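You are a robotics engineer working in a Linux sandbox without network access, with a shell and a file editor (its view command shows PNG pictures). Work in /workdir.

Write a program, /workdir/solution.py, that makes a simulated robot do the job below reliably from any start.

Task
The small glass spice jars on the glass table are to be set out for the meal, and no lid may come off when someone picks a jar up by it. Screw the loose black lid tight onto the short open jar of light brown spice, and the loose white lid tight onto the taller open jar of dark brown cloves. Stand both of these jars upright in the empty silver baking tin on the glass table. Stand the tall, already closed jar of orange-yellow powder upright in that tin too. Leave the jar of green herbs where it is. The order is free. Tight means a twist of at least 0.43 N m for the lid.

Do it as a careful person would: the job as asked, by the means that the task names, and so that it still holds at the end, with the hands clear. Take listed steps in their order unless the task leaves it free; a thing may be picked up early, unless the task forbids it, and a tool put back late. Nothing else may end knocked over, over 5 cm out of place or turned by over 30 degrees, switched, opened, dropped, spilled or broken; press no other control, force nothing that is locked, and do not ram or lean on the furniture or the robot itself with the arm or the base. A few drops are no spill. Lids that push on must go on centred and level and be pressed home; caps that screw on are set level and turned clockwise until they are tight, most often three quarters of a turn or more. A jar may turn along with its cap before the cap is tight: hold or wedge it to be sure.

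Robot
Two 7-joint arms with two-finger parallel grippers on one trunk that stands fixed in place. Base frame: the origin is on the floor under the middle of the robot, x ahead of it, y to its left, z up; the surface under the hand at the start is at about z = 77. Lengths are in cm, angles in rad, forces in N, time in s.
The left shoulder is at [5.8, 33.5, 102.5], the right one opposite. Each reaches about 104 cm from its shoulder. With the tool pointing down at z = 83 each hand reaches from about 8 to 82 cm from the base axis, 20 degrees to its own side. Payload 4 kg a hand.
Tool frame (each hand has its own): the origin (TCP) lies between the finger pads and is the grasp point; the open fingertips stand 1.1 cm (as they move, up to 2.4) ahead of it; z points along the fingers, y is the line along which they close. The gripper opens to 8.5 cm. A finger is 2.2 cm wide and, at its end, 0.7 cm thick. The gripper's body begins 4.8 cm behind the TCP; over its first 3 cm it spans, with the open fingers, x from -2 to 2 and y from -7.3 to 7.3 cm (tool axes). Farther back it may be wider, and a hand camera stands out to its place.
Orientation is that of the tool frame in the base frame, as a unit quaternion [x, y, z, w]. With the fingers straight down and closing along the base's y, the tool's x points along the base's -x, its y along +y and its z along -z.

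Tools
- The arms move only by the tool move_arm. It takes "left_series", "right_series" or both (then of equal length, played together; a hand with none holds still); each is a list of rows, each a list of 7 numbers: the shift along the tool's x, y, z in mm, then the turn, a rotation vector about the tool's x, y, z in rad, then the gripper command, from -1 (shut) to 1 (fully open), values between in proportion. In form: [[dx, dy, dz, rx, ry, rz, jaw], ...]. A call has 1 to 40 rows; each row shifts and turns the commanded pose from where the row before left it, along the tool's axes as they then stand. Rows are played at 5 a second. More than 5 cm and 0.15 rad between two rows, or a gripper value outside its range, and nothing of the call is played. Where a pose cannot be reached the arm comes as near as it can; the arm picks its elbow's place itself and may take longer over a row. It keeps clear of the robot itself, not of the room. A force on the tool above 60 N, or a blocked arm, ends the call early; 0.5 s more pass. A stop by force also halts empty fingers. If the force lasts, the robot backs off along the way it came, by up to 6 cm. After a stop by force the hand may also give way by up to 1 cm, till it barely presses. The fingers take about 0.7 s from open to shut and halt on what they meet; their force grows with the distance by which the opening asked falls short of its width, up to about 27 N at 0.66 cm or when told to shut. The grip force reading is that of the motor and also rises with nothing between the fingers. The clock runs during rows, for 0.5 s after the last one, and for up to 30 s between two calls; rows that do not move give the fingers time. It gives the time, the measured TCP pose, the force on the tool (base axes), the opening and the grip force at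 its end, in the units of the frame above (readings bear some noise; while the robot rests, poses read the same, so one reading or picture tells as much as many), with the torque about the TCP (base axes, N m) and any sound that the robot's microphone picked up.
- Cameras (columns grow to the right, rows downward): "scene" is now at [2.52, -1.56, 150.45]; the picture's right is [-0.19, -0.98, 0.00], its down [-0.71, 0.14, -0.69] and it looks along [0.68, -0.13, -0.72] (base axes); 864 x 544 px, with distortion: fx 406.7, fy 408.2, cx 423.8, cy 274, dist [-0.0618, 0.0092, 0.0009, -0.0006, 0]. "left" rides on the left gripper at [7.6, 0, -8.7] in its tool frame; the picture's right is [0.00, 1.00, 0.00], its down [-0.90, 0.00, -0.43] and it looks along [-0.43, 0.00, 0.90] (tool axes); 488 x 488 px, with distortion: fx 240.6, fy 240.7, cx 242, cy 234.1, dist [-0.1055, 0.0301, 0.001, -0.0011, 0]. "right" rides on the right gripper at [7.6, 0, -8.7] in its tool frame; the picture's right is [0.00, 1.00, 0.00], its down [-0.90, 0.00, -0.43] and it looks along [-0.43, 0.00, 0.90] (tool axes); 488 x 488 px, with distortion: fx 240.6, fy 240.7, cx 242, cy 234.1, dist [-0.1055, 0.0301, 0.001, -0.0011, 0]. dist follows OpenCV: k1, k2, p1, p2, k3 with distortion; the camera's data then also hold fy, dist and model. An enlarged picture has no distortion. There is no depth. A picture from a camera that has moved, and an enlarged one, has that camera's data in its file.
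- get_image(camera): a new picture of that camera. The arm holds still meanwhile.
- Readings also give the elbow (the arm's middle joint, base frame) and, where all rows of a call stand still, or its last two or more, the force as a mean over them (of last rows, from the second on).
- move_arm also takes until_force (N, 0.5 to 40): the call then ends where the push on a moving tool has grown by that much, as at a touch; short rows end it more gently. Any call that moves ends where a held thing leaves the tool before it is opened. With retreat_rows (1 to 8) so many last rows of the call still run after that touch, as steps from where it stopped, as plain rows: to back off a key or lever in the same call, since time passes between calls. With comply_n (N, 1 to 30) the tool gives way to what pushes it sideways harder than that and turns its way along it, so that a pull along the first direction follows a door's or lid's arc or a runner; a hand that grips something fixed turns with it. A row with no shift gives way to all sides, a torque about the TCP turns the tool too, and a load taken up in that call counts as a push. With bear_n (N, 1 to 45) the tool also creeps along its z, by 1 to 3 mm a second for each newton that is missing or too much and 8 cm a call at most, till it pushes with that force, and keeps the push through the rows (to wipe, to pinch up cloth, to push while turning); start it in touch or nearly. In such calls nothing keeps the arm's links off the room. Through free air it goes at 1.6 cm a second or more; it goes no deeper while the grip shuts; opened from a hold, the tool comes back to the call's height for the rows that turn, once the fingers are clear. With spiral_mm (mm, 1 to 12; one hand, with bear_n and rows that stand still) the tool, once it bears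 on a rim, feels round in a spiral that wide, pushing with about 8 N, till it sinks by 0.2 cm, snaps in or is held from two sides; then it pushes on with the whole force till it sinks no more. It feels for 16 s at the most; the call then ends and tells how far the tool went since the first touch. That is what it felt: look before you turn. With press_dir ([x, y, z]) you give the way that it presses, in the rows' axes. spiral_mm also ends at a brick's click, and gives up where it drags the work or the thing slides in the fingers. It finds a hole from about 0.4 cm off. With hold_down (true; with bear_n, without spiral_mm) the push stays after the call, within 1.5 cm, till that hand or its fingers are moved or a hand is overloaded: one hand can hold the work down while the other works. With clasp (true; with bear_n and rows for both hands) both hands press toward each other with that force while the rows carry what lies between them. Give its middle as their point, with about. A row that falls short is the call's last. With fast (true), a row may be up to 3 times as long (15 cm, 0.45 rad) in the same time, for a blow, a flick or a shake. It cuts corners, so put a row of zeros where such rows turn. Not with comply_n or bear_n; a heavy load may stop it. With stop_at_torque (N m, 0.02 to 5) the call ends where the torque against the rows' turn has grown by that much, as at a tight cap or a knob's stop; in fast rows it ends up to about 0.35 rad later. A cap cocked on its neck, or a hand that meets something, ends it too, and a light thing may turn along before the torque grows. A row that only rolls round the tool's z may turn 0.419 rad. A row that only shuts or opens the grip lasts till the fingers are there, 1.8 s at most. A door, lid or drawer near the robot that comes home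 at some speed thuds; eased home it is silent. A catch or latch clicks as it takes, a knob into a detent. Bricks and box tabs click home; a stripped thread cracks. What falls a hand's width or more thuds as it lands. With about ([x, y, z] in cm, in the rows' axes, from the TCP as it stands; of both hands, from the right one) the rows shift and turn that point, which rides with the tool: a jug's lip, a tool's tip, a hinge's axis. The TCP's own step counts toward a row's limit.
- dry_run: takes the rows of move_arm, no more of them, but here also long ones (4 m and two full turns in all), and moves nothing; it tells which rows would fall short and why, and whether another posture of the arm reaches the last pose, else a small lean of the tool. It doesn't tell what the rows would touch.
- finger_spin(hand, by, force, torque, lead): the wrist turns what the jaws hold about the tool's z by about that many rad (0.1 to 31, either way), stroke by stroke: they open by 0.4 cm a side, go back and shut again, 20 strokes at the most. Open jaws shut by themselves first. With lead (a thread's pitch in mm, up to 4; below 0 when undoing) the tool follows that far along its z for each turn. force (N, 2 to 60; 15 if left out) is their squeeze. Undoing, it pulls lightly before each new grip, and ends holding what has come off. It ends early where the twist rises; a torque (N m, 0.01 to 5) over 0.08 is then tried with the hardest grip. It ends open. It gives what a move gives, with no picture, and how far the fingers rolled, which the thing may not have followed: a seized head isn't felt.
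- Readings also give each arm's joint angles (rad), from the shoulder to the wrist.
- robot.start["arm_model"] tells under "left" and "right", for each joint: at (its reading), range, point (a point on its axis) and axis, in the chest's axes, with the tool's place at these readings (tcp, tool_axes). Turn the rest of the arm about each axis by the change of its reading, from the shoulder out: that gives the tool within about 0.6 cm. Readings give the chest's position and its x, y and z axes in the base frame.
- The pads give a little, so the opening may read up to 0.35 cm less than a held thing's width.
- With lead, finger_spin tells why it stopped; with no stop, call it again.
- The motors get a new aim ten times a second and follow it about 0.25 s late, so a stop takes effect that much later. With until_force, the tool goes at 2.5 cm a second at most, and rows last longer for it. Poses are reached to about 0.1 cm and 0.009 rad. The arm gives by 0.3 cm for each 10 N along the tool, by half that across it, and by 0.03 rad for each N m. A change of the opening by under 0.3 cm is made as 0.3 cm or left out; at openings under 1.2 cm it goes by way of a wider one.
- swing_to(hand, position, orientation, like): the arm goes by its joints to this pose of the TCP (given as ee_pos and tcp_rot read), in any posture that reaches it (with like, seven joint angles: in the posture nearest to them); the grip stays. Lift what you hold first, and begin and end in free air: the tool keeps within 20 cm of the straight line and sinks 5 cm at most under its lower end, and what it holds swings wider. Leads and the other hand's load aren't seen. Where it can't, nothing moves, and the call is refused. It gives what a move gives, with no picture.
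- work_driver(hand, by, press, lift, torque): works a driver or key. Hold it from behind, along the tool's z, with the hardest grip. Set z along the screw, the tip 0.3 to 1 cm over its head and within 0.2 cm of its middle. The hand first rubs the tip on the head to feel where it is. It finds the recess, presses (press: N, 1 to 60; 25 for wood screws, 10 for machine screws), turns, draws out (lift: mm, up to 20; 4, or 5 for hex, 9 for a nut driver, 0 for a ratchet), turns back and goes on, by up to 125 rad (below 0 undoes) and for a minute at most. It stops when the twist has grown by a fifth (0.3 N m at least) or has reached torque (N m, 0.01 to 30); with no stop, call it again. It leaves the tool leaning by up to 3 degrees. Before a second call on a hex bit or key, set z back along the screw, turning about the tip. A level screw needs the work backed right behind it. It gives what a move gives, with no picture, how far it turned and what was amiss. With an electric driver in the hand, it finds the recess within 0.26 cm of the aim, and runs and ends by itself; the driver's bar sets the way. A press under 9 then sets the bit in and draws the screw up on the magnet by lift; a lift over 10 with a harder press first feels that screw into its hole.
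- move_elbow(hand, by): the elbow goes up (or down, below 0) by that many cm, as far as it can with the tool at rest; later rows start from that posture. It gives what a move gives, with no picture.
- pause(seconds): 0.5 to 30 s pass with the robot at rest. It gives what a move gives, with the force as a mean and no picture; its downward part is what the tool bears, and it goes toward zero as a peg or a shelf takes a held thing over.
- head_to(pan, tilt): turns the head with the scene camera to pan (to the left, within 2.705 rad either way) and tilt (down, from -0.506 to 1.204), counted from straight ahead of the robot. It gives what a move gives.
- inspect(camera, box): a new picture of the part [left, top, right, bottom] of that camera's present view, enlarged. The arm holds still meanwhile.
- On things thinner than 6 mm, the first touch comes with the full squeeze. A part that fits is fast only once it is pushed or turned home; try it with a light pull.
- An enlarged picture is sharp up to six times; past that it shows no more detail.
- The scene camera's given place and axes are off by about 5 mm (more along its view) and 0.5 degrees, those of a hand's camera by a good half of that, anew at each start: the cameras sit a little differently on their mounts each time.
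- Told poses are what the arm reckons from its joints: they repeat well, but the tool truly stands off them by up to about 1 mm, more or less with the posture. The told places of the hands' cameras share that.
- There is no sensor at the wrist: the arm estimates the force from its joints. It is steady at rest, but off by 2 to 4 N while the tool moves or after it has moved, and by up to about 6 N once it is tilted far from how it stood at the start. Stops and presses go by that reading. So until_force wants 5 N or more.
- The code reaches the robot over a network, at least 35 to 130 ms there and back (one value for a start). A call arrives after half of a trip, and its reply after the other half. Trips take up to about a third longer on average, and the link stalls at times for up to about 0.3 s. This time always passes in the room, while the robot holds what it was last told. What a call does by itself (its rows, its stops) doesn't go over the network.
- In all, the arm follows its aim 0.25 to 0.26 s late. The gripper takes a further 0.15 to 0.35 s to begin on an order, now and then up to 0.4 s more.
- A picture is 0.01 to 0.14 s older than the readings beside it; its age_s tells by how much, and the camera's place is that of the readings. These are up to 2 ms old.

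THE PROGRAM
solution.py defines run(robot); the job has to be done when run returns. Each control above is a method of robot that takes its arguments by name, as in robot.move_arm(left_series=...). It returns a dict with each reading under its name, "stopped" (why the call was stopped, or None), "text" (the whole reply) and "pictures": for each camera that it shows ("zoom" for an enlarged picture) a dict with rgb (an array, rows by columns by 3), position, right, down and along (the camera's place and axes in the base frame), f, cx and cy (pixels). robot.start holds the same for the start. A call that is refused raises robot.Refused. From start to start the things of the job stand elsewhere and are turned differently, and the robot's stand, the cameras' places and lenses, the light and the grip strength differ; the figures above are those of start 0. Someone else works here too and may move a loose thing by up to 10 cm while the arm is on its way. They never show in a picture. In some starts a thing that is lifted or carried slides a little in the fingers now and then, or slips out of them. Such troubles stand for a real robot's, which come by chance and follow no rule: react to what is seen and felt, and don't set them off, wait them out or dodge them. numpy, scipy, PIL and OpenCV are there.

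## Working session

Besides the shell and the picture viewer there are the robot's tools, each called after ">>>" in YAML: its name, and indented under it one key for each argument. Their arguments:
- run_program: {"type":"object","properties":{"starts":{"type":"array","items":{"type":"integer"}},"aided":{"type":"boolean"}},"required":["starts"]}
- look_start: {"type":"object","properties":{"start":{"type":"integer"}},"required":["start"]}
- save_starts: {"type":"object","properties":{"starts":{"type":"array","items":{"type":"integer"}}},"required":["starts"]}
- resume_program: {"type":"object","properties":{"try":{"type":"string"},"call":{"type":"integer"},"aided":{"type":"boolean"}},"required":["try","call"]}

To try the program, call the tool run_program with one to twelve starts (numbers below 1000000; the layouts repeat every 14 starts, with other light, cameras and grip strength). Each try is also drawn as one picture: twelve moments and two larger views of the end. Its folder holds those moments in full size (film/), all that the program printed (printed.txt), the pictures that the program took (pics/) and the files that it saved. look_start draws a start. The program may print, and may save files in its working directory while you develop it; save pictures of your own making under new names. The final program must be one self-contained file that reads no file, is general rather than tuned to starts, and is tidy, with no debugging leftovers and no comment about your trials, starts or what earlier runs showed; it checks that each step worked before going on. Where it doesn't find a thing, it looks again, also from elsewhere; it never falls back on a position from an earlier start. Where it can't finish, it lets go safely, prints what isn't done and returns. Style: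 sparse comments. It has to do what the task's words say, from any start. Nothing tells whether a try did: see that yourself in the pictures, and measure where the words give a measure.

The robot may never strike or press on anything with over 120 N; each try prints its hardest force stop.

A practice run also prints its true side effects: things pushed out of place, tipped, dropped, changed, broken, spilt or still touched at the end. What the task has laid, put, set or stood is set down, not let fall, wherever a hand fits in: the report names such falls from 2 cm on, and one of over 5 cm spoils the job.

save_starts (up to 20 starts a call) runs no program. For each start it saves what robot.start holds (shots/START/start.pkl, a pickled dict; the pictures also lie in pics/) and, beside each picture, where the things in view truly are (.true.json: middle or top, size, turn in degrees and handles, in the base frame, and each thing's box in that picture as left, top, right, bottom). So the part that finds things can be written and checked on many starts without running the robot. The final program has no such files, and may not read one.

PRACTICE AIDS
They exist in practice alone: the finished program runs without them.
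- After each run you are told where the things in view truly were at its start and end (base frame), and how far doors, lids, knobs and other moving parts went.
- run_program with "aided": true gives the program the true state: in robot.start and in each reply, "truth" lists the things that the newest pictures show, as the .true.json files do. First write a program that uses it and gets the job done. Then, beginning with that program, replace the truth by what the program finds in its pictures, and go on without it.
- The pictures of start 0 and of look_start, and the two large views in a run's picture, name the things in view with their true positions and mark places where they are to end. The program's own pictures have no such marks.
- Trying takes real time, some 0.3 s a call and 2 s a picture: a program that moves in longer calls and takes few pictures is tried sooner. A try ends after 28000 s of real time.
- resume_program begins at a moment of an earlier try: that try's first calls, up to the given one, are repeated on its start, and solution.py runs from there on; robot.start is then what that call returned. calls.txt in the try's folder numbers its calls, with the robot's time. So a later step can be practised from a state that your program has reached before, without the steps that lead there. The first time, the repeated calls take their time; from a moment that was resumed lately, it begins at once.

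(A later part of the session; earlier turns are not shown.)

View /tmp/ends.png

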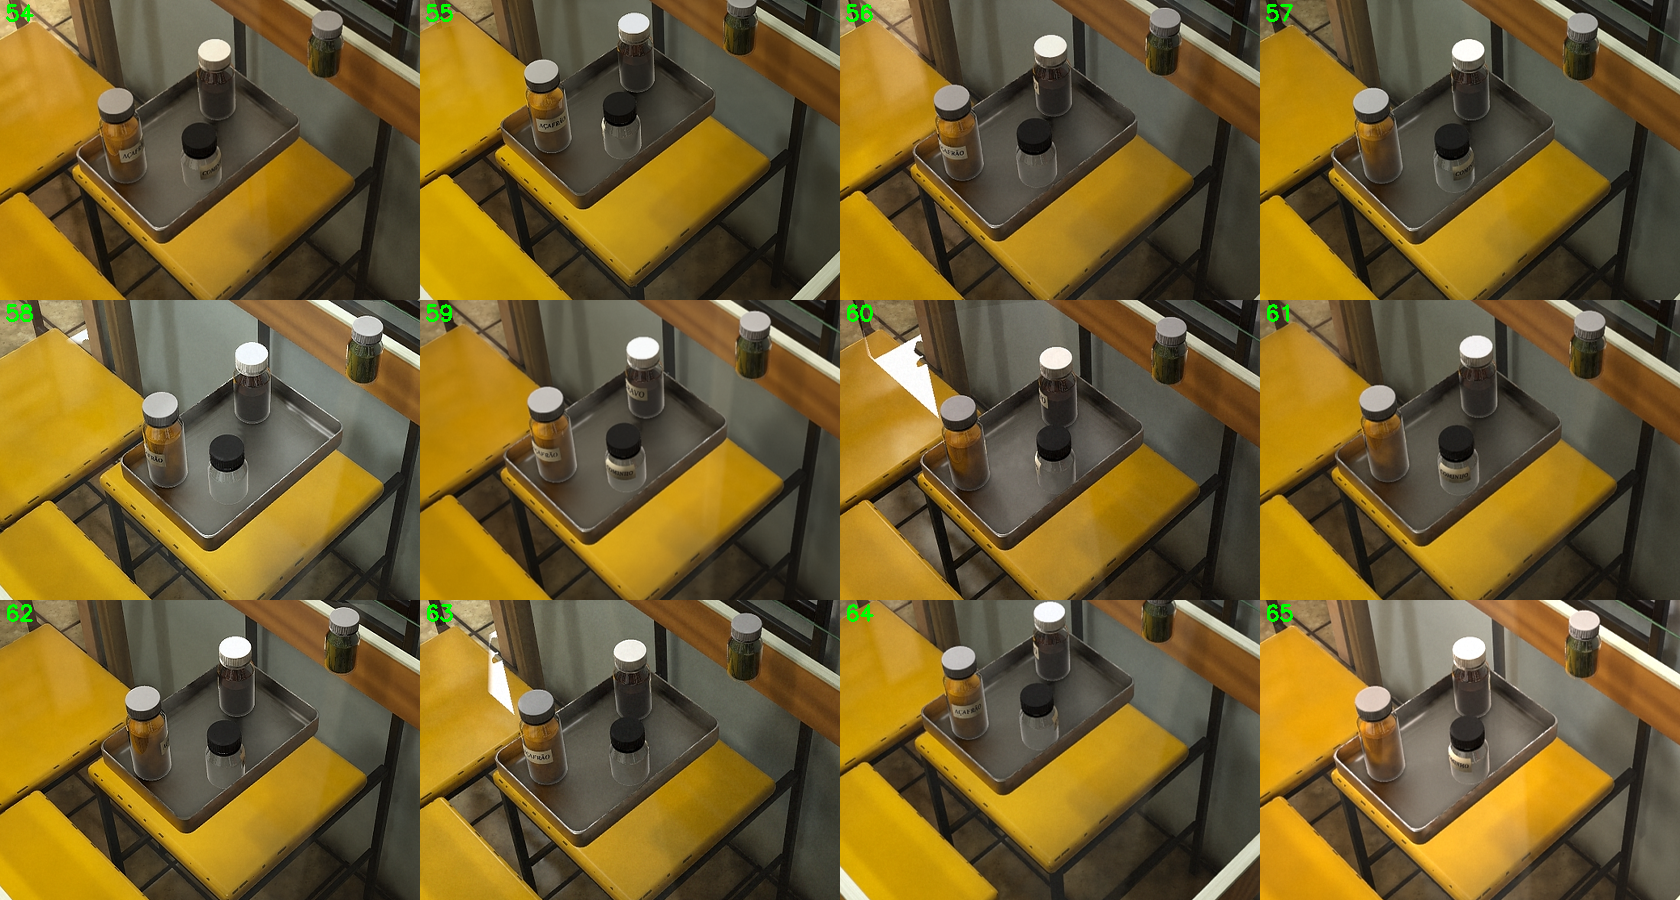

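>>> run_program:
  starts: [66,67,68,69,70,71,72,73,74,75,76,77]

```text
start 66: the program ran to its end; ended at 584 s after 340 calls; force stops 0; side effects: none; picture: runs/022_start66/film.png
truly, at the start (base frame, cm): cumin jar middle [74.5, -17.5, 80.4], turned 50.0 degrees; baking tin middle [74.2, 10.6, 78.5], turned 135.0 degrees; cloves jar middle [64.0, -0.5, 81.6], turned -127.0 degrees; turmeric jar middle [59.0, -12.8, 82.6], turned 148.0 degrees; lid middle [63.6, -21.2, 77.6], turned 135.0 degrees; lid middle [43.8, -1.4, 77.6], turned 135.0 degrees
truly, at the end (base frame, cm): cumin jar middle [69.9, 8.9, 80.8], turned 66.0 degrees; baking tin middle [74.2, 10.6, 78.5], turned 135.0 degrees; cloves jar middle [82.7, 7.6, 82.0], turned -117.0 degrees; turmeric jar middle [71.6, 19.4, 83.0], turned 177.0 degrees; lid middle [69.9, 8.9, 83.9], turned 28.0 degrees; lid middle [82.7, 7.6, 86.3], turned 21.0 degrees
The white lid is tightened to 0.90 N m.
The black lid is tightened to 0.78 N m.

start 67: the program ran to its end; ended at 629 s after 344 calls; force stops 0; side effects: none; picture: runs/022_start67/film.png
truly, at the start (base frame, cm): cumin jar middle [71.1, -2.8, 80.4], turned 0.0 degrees; baking tin middle [74.2, 17.7, 78.5], turned 135.0 degrees; cloves jar middle [56.1, 26.0, 81.6], turned 5.0 degrees; turmeric jar middle [61.1, 2.7, 82.6], turned -63.0 degrees; lid middle [43.8, 5.7, 77.6], turned 135.0 degrees; lid middle [63.6, -14.1, 77.6], turned 135.0 degrees
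truly, at the end (base frame, cm): cumin jar middle [70.2, 16.3, 80.8], turned 68.0 degrees; baking tin middle [74.2, 17.7, 78.5], turned 135.0 degrees; cloves jar middle [83.2, 14.6, 82.0], turned -8.0 degrees; turmeric jar middle [71.9, 26.1, 83.0], turned -40.0 degrees; lid middle [70.2, 16.3, 83.9], turned 81.0 degrees; lid middle [83.2, 14.6, 86.3], turned -8.0 degrees
The white lid is tightened to 0.81 N m.
The black lid is tightened to 0.96 N m.

start 68: the program ran to its end; ended at 607 s after 347 calls; force stops 0; side effects: none; picture: runs/022_start68/film.png
truly, at the start (base frame, cm): cumin jar middle [77.0, -13.2, 80.4], turned -60.0 degrees; baking tin middle [74.2, 10.6, 78.5], turned 135.0 degrees; cloves jar middle [56.1, 17.7, 81.6], turned 134.0 degrees; turmeric jar middle [64.3, -3.7, 82.6], turned -63.0 degrees; lid middle [43.8, -1.4, 77.6], turned 135.0 degrees; lid middle [63.6, -21.2, 77.6], turned 135.0 degrees
truly, at the end (base frame, cm): cumin jar middle [72.0, 5.9, 80.8], turned -44.0 degrees; baking tin middle [74.2, 10.6, 78.5], turned 135.0 degrees; cloves jar middle [82.2, 7.3, 82.0], turned 127.0 degrees; turmeric jar middle [70.9, 18.9, 83.0], turned -42.0 degrees; lid middle [72.0, 5.9, 83.9], turned 32.0 degrees; lid middle [82.2, 7.3, 86.3], turned 18.0 degrees
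The white lid is tightened to 0.70 N m.
The black lid is tightened to 1.00 N m.

start 69: the program ran to its end; ended at 554 s after 317 calls; force stops 0; side effects: none; picture: runs/022_start69/film.png
truly, at the start (base frame, cm): cumin jar middle [82.2, -14.1, 80.4], turned 139.0 degrees; baking tin middle [81.3, 10.6, 78.5], turned 135.0 degrees; cloves jar middle [65.1, 5.2, 81.6], turned 123.0 degrees; turmeric jar middle [67.0, -9.8, 82.6], turned -92.0 degrees; lid middle [50.9, -1.4, 77.6], turned 135.0 degrees
truly, at the end (base frame, cm): cumin jar middle [75.8, 9.1, 80.8], turned 156.0 degrees; baking tin middle [81.3, 10.6, 78.5], turned 135.0 degrees; cloves jar middle [89.1, 7.7, 82.0], turned 101.0 degrees; turmeric jar middle [77.6, 19.0, 83.0], turned -67.0 degrees; lid middle [75.8, 9.1, 83.9], turned 36.0 degrees
The white lid is tightened to 0.82 N m.
The black lid is tightened to 1.00 N m.

start 70: the program ran to its end; ended at 583 s after 316 calls; force stops 0; side effects: none; picture: runs/022_start70/film.png
truly, at the start (base frame, cm): cumin jar middle [67.0, -9.3, 80.4], turned 80.0 degrees; baking tin middle [74.2, 10.6, 78.5], turned 135.0 degrees; cloves jar middle [49.9, 9.8, 81.6], turned 165.0 degrees; turmeric jar middle [55.2, -6.7, 82.6], turned -144.0 degrees; lid middle [43.8, -1.4, 77.6], turned 135.0 degrees; lid middle [63.6, -21.2, 77.6], turned 135.0 degrees
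truly, at the end (base frame, cm): cumin jar middle [69.8, 9.5, 80.8], turned 83.0 degrees; baking tin middle [74.2, 10.6, 78.5], turned 135.0 degrees; cloves jar middle [82.7, 7.7, 82.0], turned 176.0 degrees; turmeric jar middle [71.2, 19.2, 83.0], turned -117.0 degrees; lid middle [69.8, 9.5, 83.9], turned 25.0 degrees; lid middle [82.7, 7.7, 86.3], turned 27.0 degrees
The white lid is tightened to 0.95 N m.
The black lid is tightened to 0.78 N m.

start 71: the program ran to its end; ended at 602 s after 340 calls; force stops 0; side effects: none; picture: runs/022_start71/film.png
truly, at the start (base frame, cm): cumin jar middle [75.4, -16.8, 80.4], turned -60.0 degrees; baking tin middle [74.2, 10.6, 78.5], turned 135.0 degrees; cloves jar middle [63.7, -2.1, 81.6], turned 132.0 degrees; turmeric jar middle [59.5, -11.8, 82.6], turned 97.0 degrees; lid middle [63.6, -21.2, 77.6], turned 135.0 degrees; lid middle [43.8, -1.4, 77.6], turned 135.0 degrees
truly, at the end (base frame, cm): cumin jar middle [68.7, 11.2, 80.8], turned -39.0 degrees; baking tin middle [74.2, 10.6, 78.5], turned 135.0 degrees; cloves jar middle [83.0, 7.9, 82.0], turned 153.0 degrees; turmeric jar middle [71.7, 19.2, 83.0], turned 140.0 degrees; lid middle [68.7, 11.2, 83.9], turned 48.0 degrees; lid middle [83.0, 7.9, 86.3], turned 35.0 degrees
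The white lid is tightened to 0.83 N m.
The black lid is tightened to 0.85 N m.

start 72: the program ran to its end; ended at 613 s after 346 calls; force stops 0; side effects: none; picture: runs/022_start72/film.png
truly, at the start (base frame, cm): cumin jar middle [70.2, -17.7, 80.4], turned 56.0 degrees; baking tin middle [74.2, 3.5, 78.5], turned 135.0 degrees; cloves jar middle [47.5, 4.4, 81.6], turned 76.0 degrees; turmeric jar middle [52.8, -11.3, 82.6], turned -165.0 degrees; lid middle [63.6, -28.3, 77.6], turned 135.0 degrees; lid middle [43.8, -8.5, 77.6], turned 135.0 degrees
truly, at the end (base frame, cm): cumin jar middle [68.6, 3.5, 80.8], turned 60.0 degrees; baking tin middle [74.2, 3.5, 78.5], turned 135.0 degrees; cloves jar middle [82.6, 0.6, 82.0], turned 86.0 degrees; turmeric jar middle [71.2, 11.8, 83.0], turned -138.0 degrees; lid middle [68.6, 3.5, 83.9], turned 30.0 degrees; lid middle [82.6, 0.6, 86.3], turned 41.0 degrees
The white lid is tightened to 0.83 N m.
The black lid is tightened to 0.80 N m.
Looking again: the jar of light brown spice slipped from the right hand.

start 73: the program ran to its end; ended at 577 s after 326 calls; force stops 0; side effects: none; picture: runs/022_start73/film.png
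truly, at the start (base frame, cm): cumin jar middle [72.8, -14.2, 80.4], turned -126.0 degrees; baking tin middle [74.2, 10.6, 78.5], turned 135.0 degrees; cloves jar middle [57.5, 8.0, 81.6], turned -109.0 degrees; turmeric jar middle [60.3, -13.2, 82.6], turned -139.0 degrees; lid middle [43.8, -1.4, 77.6], turned 135.0 degrees; lid middle [63.6, -21.2, 77.6], turned 135.0 degrees
truly, at the end (base frame, cm): cumin jar middle [71.1, 7.5, 80.8], turned -105.0 degrees; baking tin middle [74.2, 10.6, 78.5], turned 135.0 degrees; cloves jar middle [82.4, 7.6, 82.0], turned -129.0 degrees; turmeric jar middle [71.1, 18.9, 83.0], turned -111.0 degrees; lid middle [71.1, 7.5, 83.9], turned 34.0 degrees; lid middle [82.4, 7.6, 86.3], turned -9.0 degrees
The white lid is tightened to 0.81 N m.
The black lid is tightened to 0.82 N m.

start 74: the program ran to its end; ended at 577 s after 312 calls; force stops 0; side effects: none; picture: runs/022_start74/film.png
truly, at the start (base frame, cm): cumin jar middle [65.2, -12.3, 80.4], turned 178.0 degrees; baking tin middle [74.2, 10.6, 78.5], turned 135.0 degrees; cloves jar middle [51.3, 15.9, 81.6], turned -172.0 degrees; turmeric jar middle [52.5, -8.0, 82.6], turned 18.0 degrees; lid middle [43.8, -1.4, 77.6], turned 135.0 degrees; lid middle [63.6, -21.2, 77.6], turned 135.0 degrees
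truly, at the end (base frame, cm): cumin jar middle [69.8, 9.0, 80.8], turned -168.0 degrees; baking tin middle [74.2, 10.6, 78.5], turned 135.0 degrees; cloves jar middle [82.1, 7.8, 82.0], turned -169.0 degrees; turmeric jar middle [71.3, 19.0, 83.0], turned 47.0 degrees; lid middle [69.8, 9.0, 83.9], turned 45.0 degrees; lid middle [82.1, 7.8, 86.3], turned 23.0 degrees
The white lid is tightened to 0.82 N m.
The black lid is tightened to 0.83 N m.

start 75: the program ran to its end; ended at 560 s after 321 calls; force stops 0; side effects: none; picture: runs/022_start75/film.png
truly, at the start (base frame, cm): cumin jar middle [70.3, -8.1, 80.4], turned -104.0 degrees; baking tin middle [74.2, 10.6, 78.5], turned 135.0 degrees; cloves jar middle [48.8, 12.3, 81.6], turned 67.0 degrees; turmeric jar middle [54.0, 1.8, 82.6], turned 34.0 degrees; lid middle [63.6, -21.2, 77.6], turned 135.0 degrees; lid middle [43.8, -1.4, 77.6], turned 135.0 degrees
truly, at the end (base frame, cm): cumin jar middle [68.6, 10.8, 80.8], turned -97.0 degrees; baking tin middle [74.2, 10.6, 78.5], turned 135.0 degrees; cloves jar middle [82.7, 8.0, 82.0], turned 68.0 degrees; turmeric jar middle [71.4, 19.6, 83.0], turned 54.0 degrees; lid middle [68.6, 10.8, 83.9], turned 27.0 degrees; lid middle [82.7, 8.0, 86.3], turned 30.0 degrees
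The white lid is tightened to 0.65 N m.
The black lid is tightened to 0.79 N m.

start 76: the program ran to its end; ended at 612 s after 355 calls; force stops 0; side effects: none; picture: runs/022_start76/film.png
truly, at the start (base frame, cm): cumin jar middle [72.6, -10.8, 80.4], turned 11.0 degrees; baking tin middle [77.8, 7.1, 78.5], turned 135.0 degrees; cloves jar middle [46.8, 4.5, 81.6], turned 134.0 degrees; turmeric jar middle [57.1, -10.3, 82.6], turned -22.0 degrees; lid middle [47.4, -4.9, 77.6], turned 135.0 degrees; lid middle [67.2, -24.7, 77.6], turned 135.0 degrees
truly, at the end (base frame, cm): cumin jar middle [76.3, 5.7, 80.8], turned 15.0 degrees; baking tin middle [77.8, 7.1, 78.5], turned 135.0 degrees; cloves jar middle [86.3, 4.2, 82.0], turned 143.0 degrees; turmeric jar middle [75.1, 15.7, 83.0], turned 4.0 degrees; lid middle [76.3, 5.7, 83.9], turned 27.0 degrees; lid middle [86.3, 4.2, 86.3], turned 43.0 degrees
The white lid is tightened to 0.67 N m.
Looking again: the jar of cloves slipped from the left hand.
The black lid is tightened to 0.83 N m.

start 77: the program ran to its end; ended at 542 s after 308 calls; force stops 0; side effects: none; picture: runs/022_start77/film.png
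truly, at the start (base frame, cm): cumin jar middle [72.3, -7.6, 80.4], turned 65.0 degrees; baking tin middle [74.2, 10.6, 78.5], turned 135.0 degrees; cloves jar middle [56.4, 0.9, 81.6], turned 27.0 degrees; turmeric jar middle [60.4, -13.4, 82.6], turned -136.0 degrees; lid middle [63.6, -21.2, 77.6], turned 135.0 degrees; lid middle [43.8, -1.4, 77.6], turned 135.0 degrees
truly, at the end (base frame, cm): cumin jar middle [69.7, 9.0, 80.8], turned 60.0 degrees; baking tin middle [74.2, 10.6, 78.5], turned 135.0 degrees; cloves jar middle [82.6, 7.2, 82.0], turned 39.0 degrees; turmeric jar middle [71.3, 18.8, 83.0], turned -108.0 degrees; lid middle [69.7, 9.0, 83.9], turned 31.0 degrees; lid middle [82.6, 7.2, 86.3], turned 30.0 degrees
The white lid is tightened to 0.85 N m.
The black lid is tightened to 0.81 N m.
```

```bash
cd /workdir; python3 - <<'E'
import glob,cv2,numpy as np
ims=[]
for s in range(66,78):
    d=f'runs/022_start{s}'
    z=sorted(glob.glob(d+'/pics/*_zoom.png'))[-1]
    im=cv2.imread(z); h,w=im.shape[:2]
    im=im[:int(h*0.62), int(w*0.07):int(w*0.72)]
    im=cv2.resize(im,(420,285),interpolation=cv2.INTER_CUBIC)
    cv2.putText(im,str(s),(5,20),0,.7,(0,255,0),2); ims.append(im)
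cv2.imwrite('/tmp/ends2.png',np.vstack([np.hstack(ims[i:i+4]) for i in (0,4,8)]))
E
cmp solution.py runs/022_start77/solution.py && cmp solution.py /tmp/final_021.py && echo same; grep -n -i -E "open\(|truth|start [0-9]|debug|trial|import " solution.py; cat runs/02[12]_start*/printed.txt | grep -v tightened; cat runs/02[12]_start*/printed.txt | grep -o "[01]\.[0-9]*" | sort -n | sed -n '1p;$p'
```

```text
same
7:from collections import Counter
8:from contextlib import suppress
9:from copy import deepcopy
10:from dataclasses import dataclass, replace
11:from functools import lru_cache
12:from itertools import product
14:import cv2
15:import numpy as np
16:from scipy.ndimage import maximum_filter
17:from scipy.spatial import Delaunay
18:from scipy.spatial.transform import Rotation
68:    def is_open(self):
Looking again: the jar of cloves slipped from the left hand.
Looking again: the jar of orange-yellow powder slipped from the left hand.
Looking again: the jar of light brown spice slipped from the right hand.
Looking again: the jar of light brown spice slipped from the right hand.
Looking again: the jar of light brown spice slipped from the right hand.
Looking again: the jar of cloves slipped from the left hand.
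0.65
1.15
```

View /tmp/ends2.png

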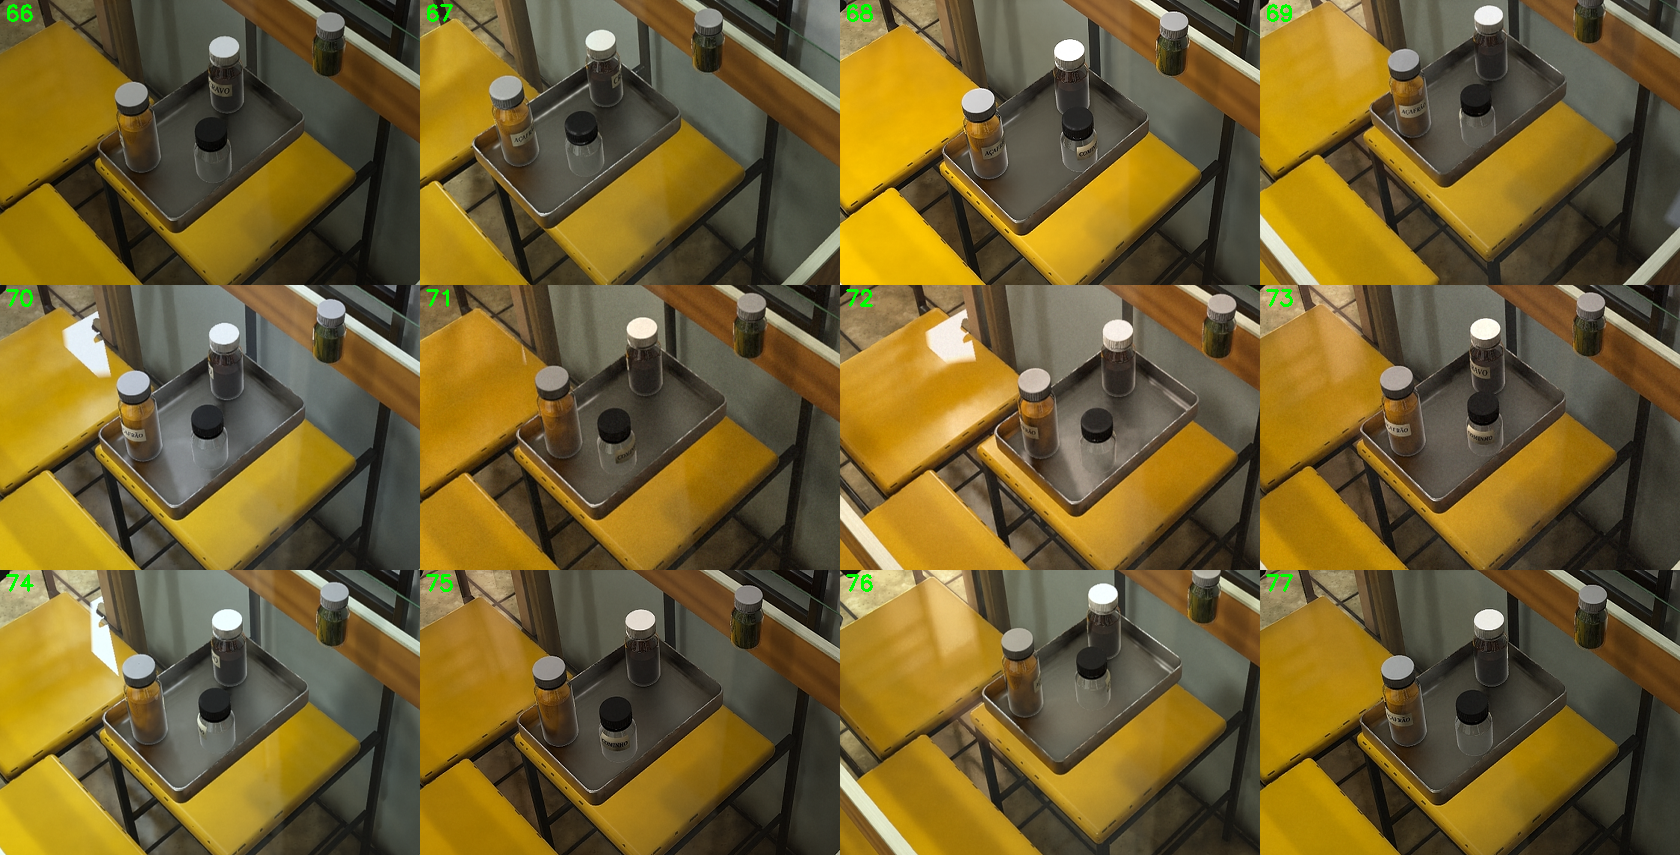

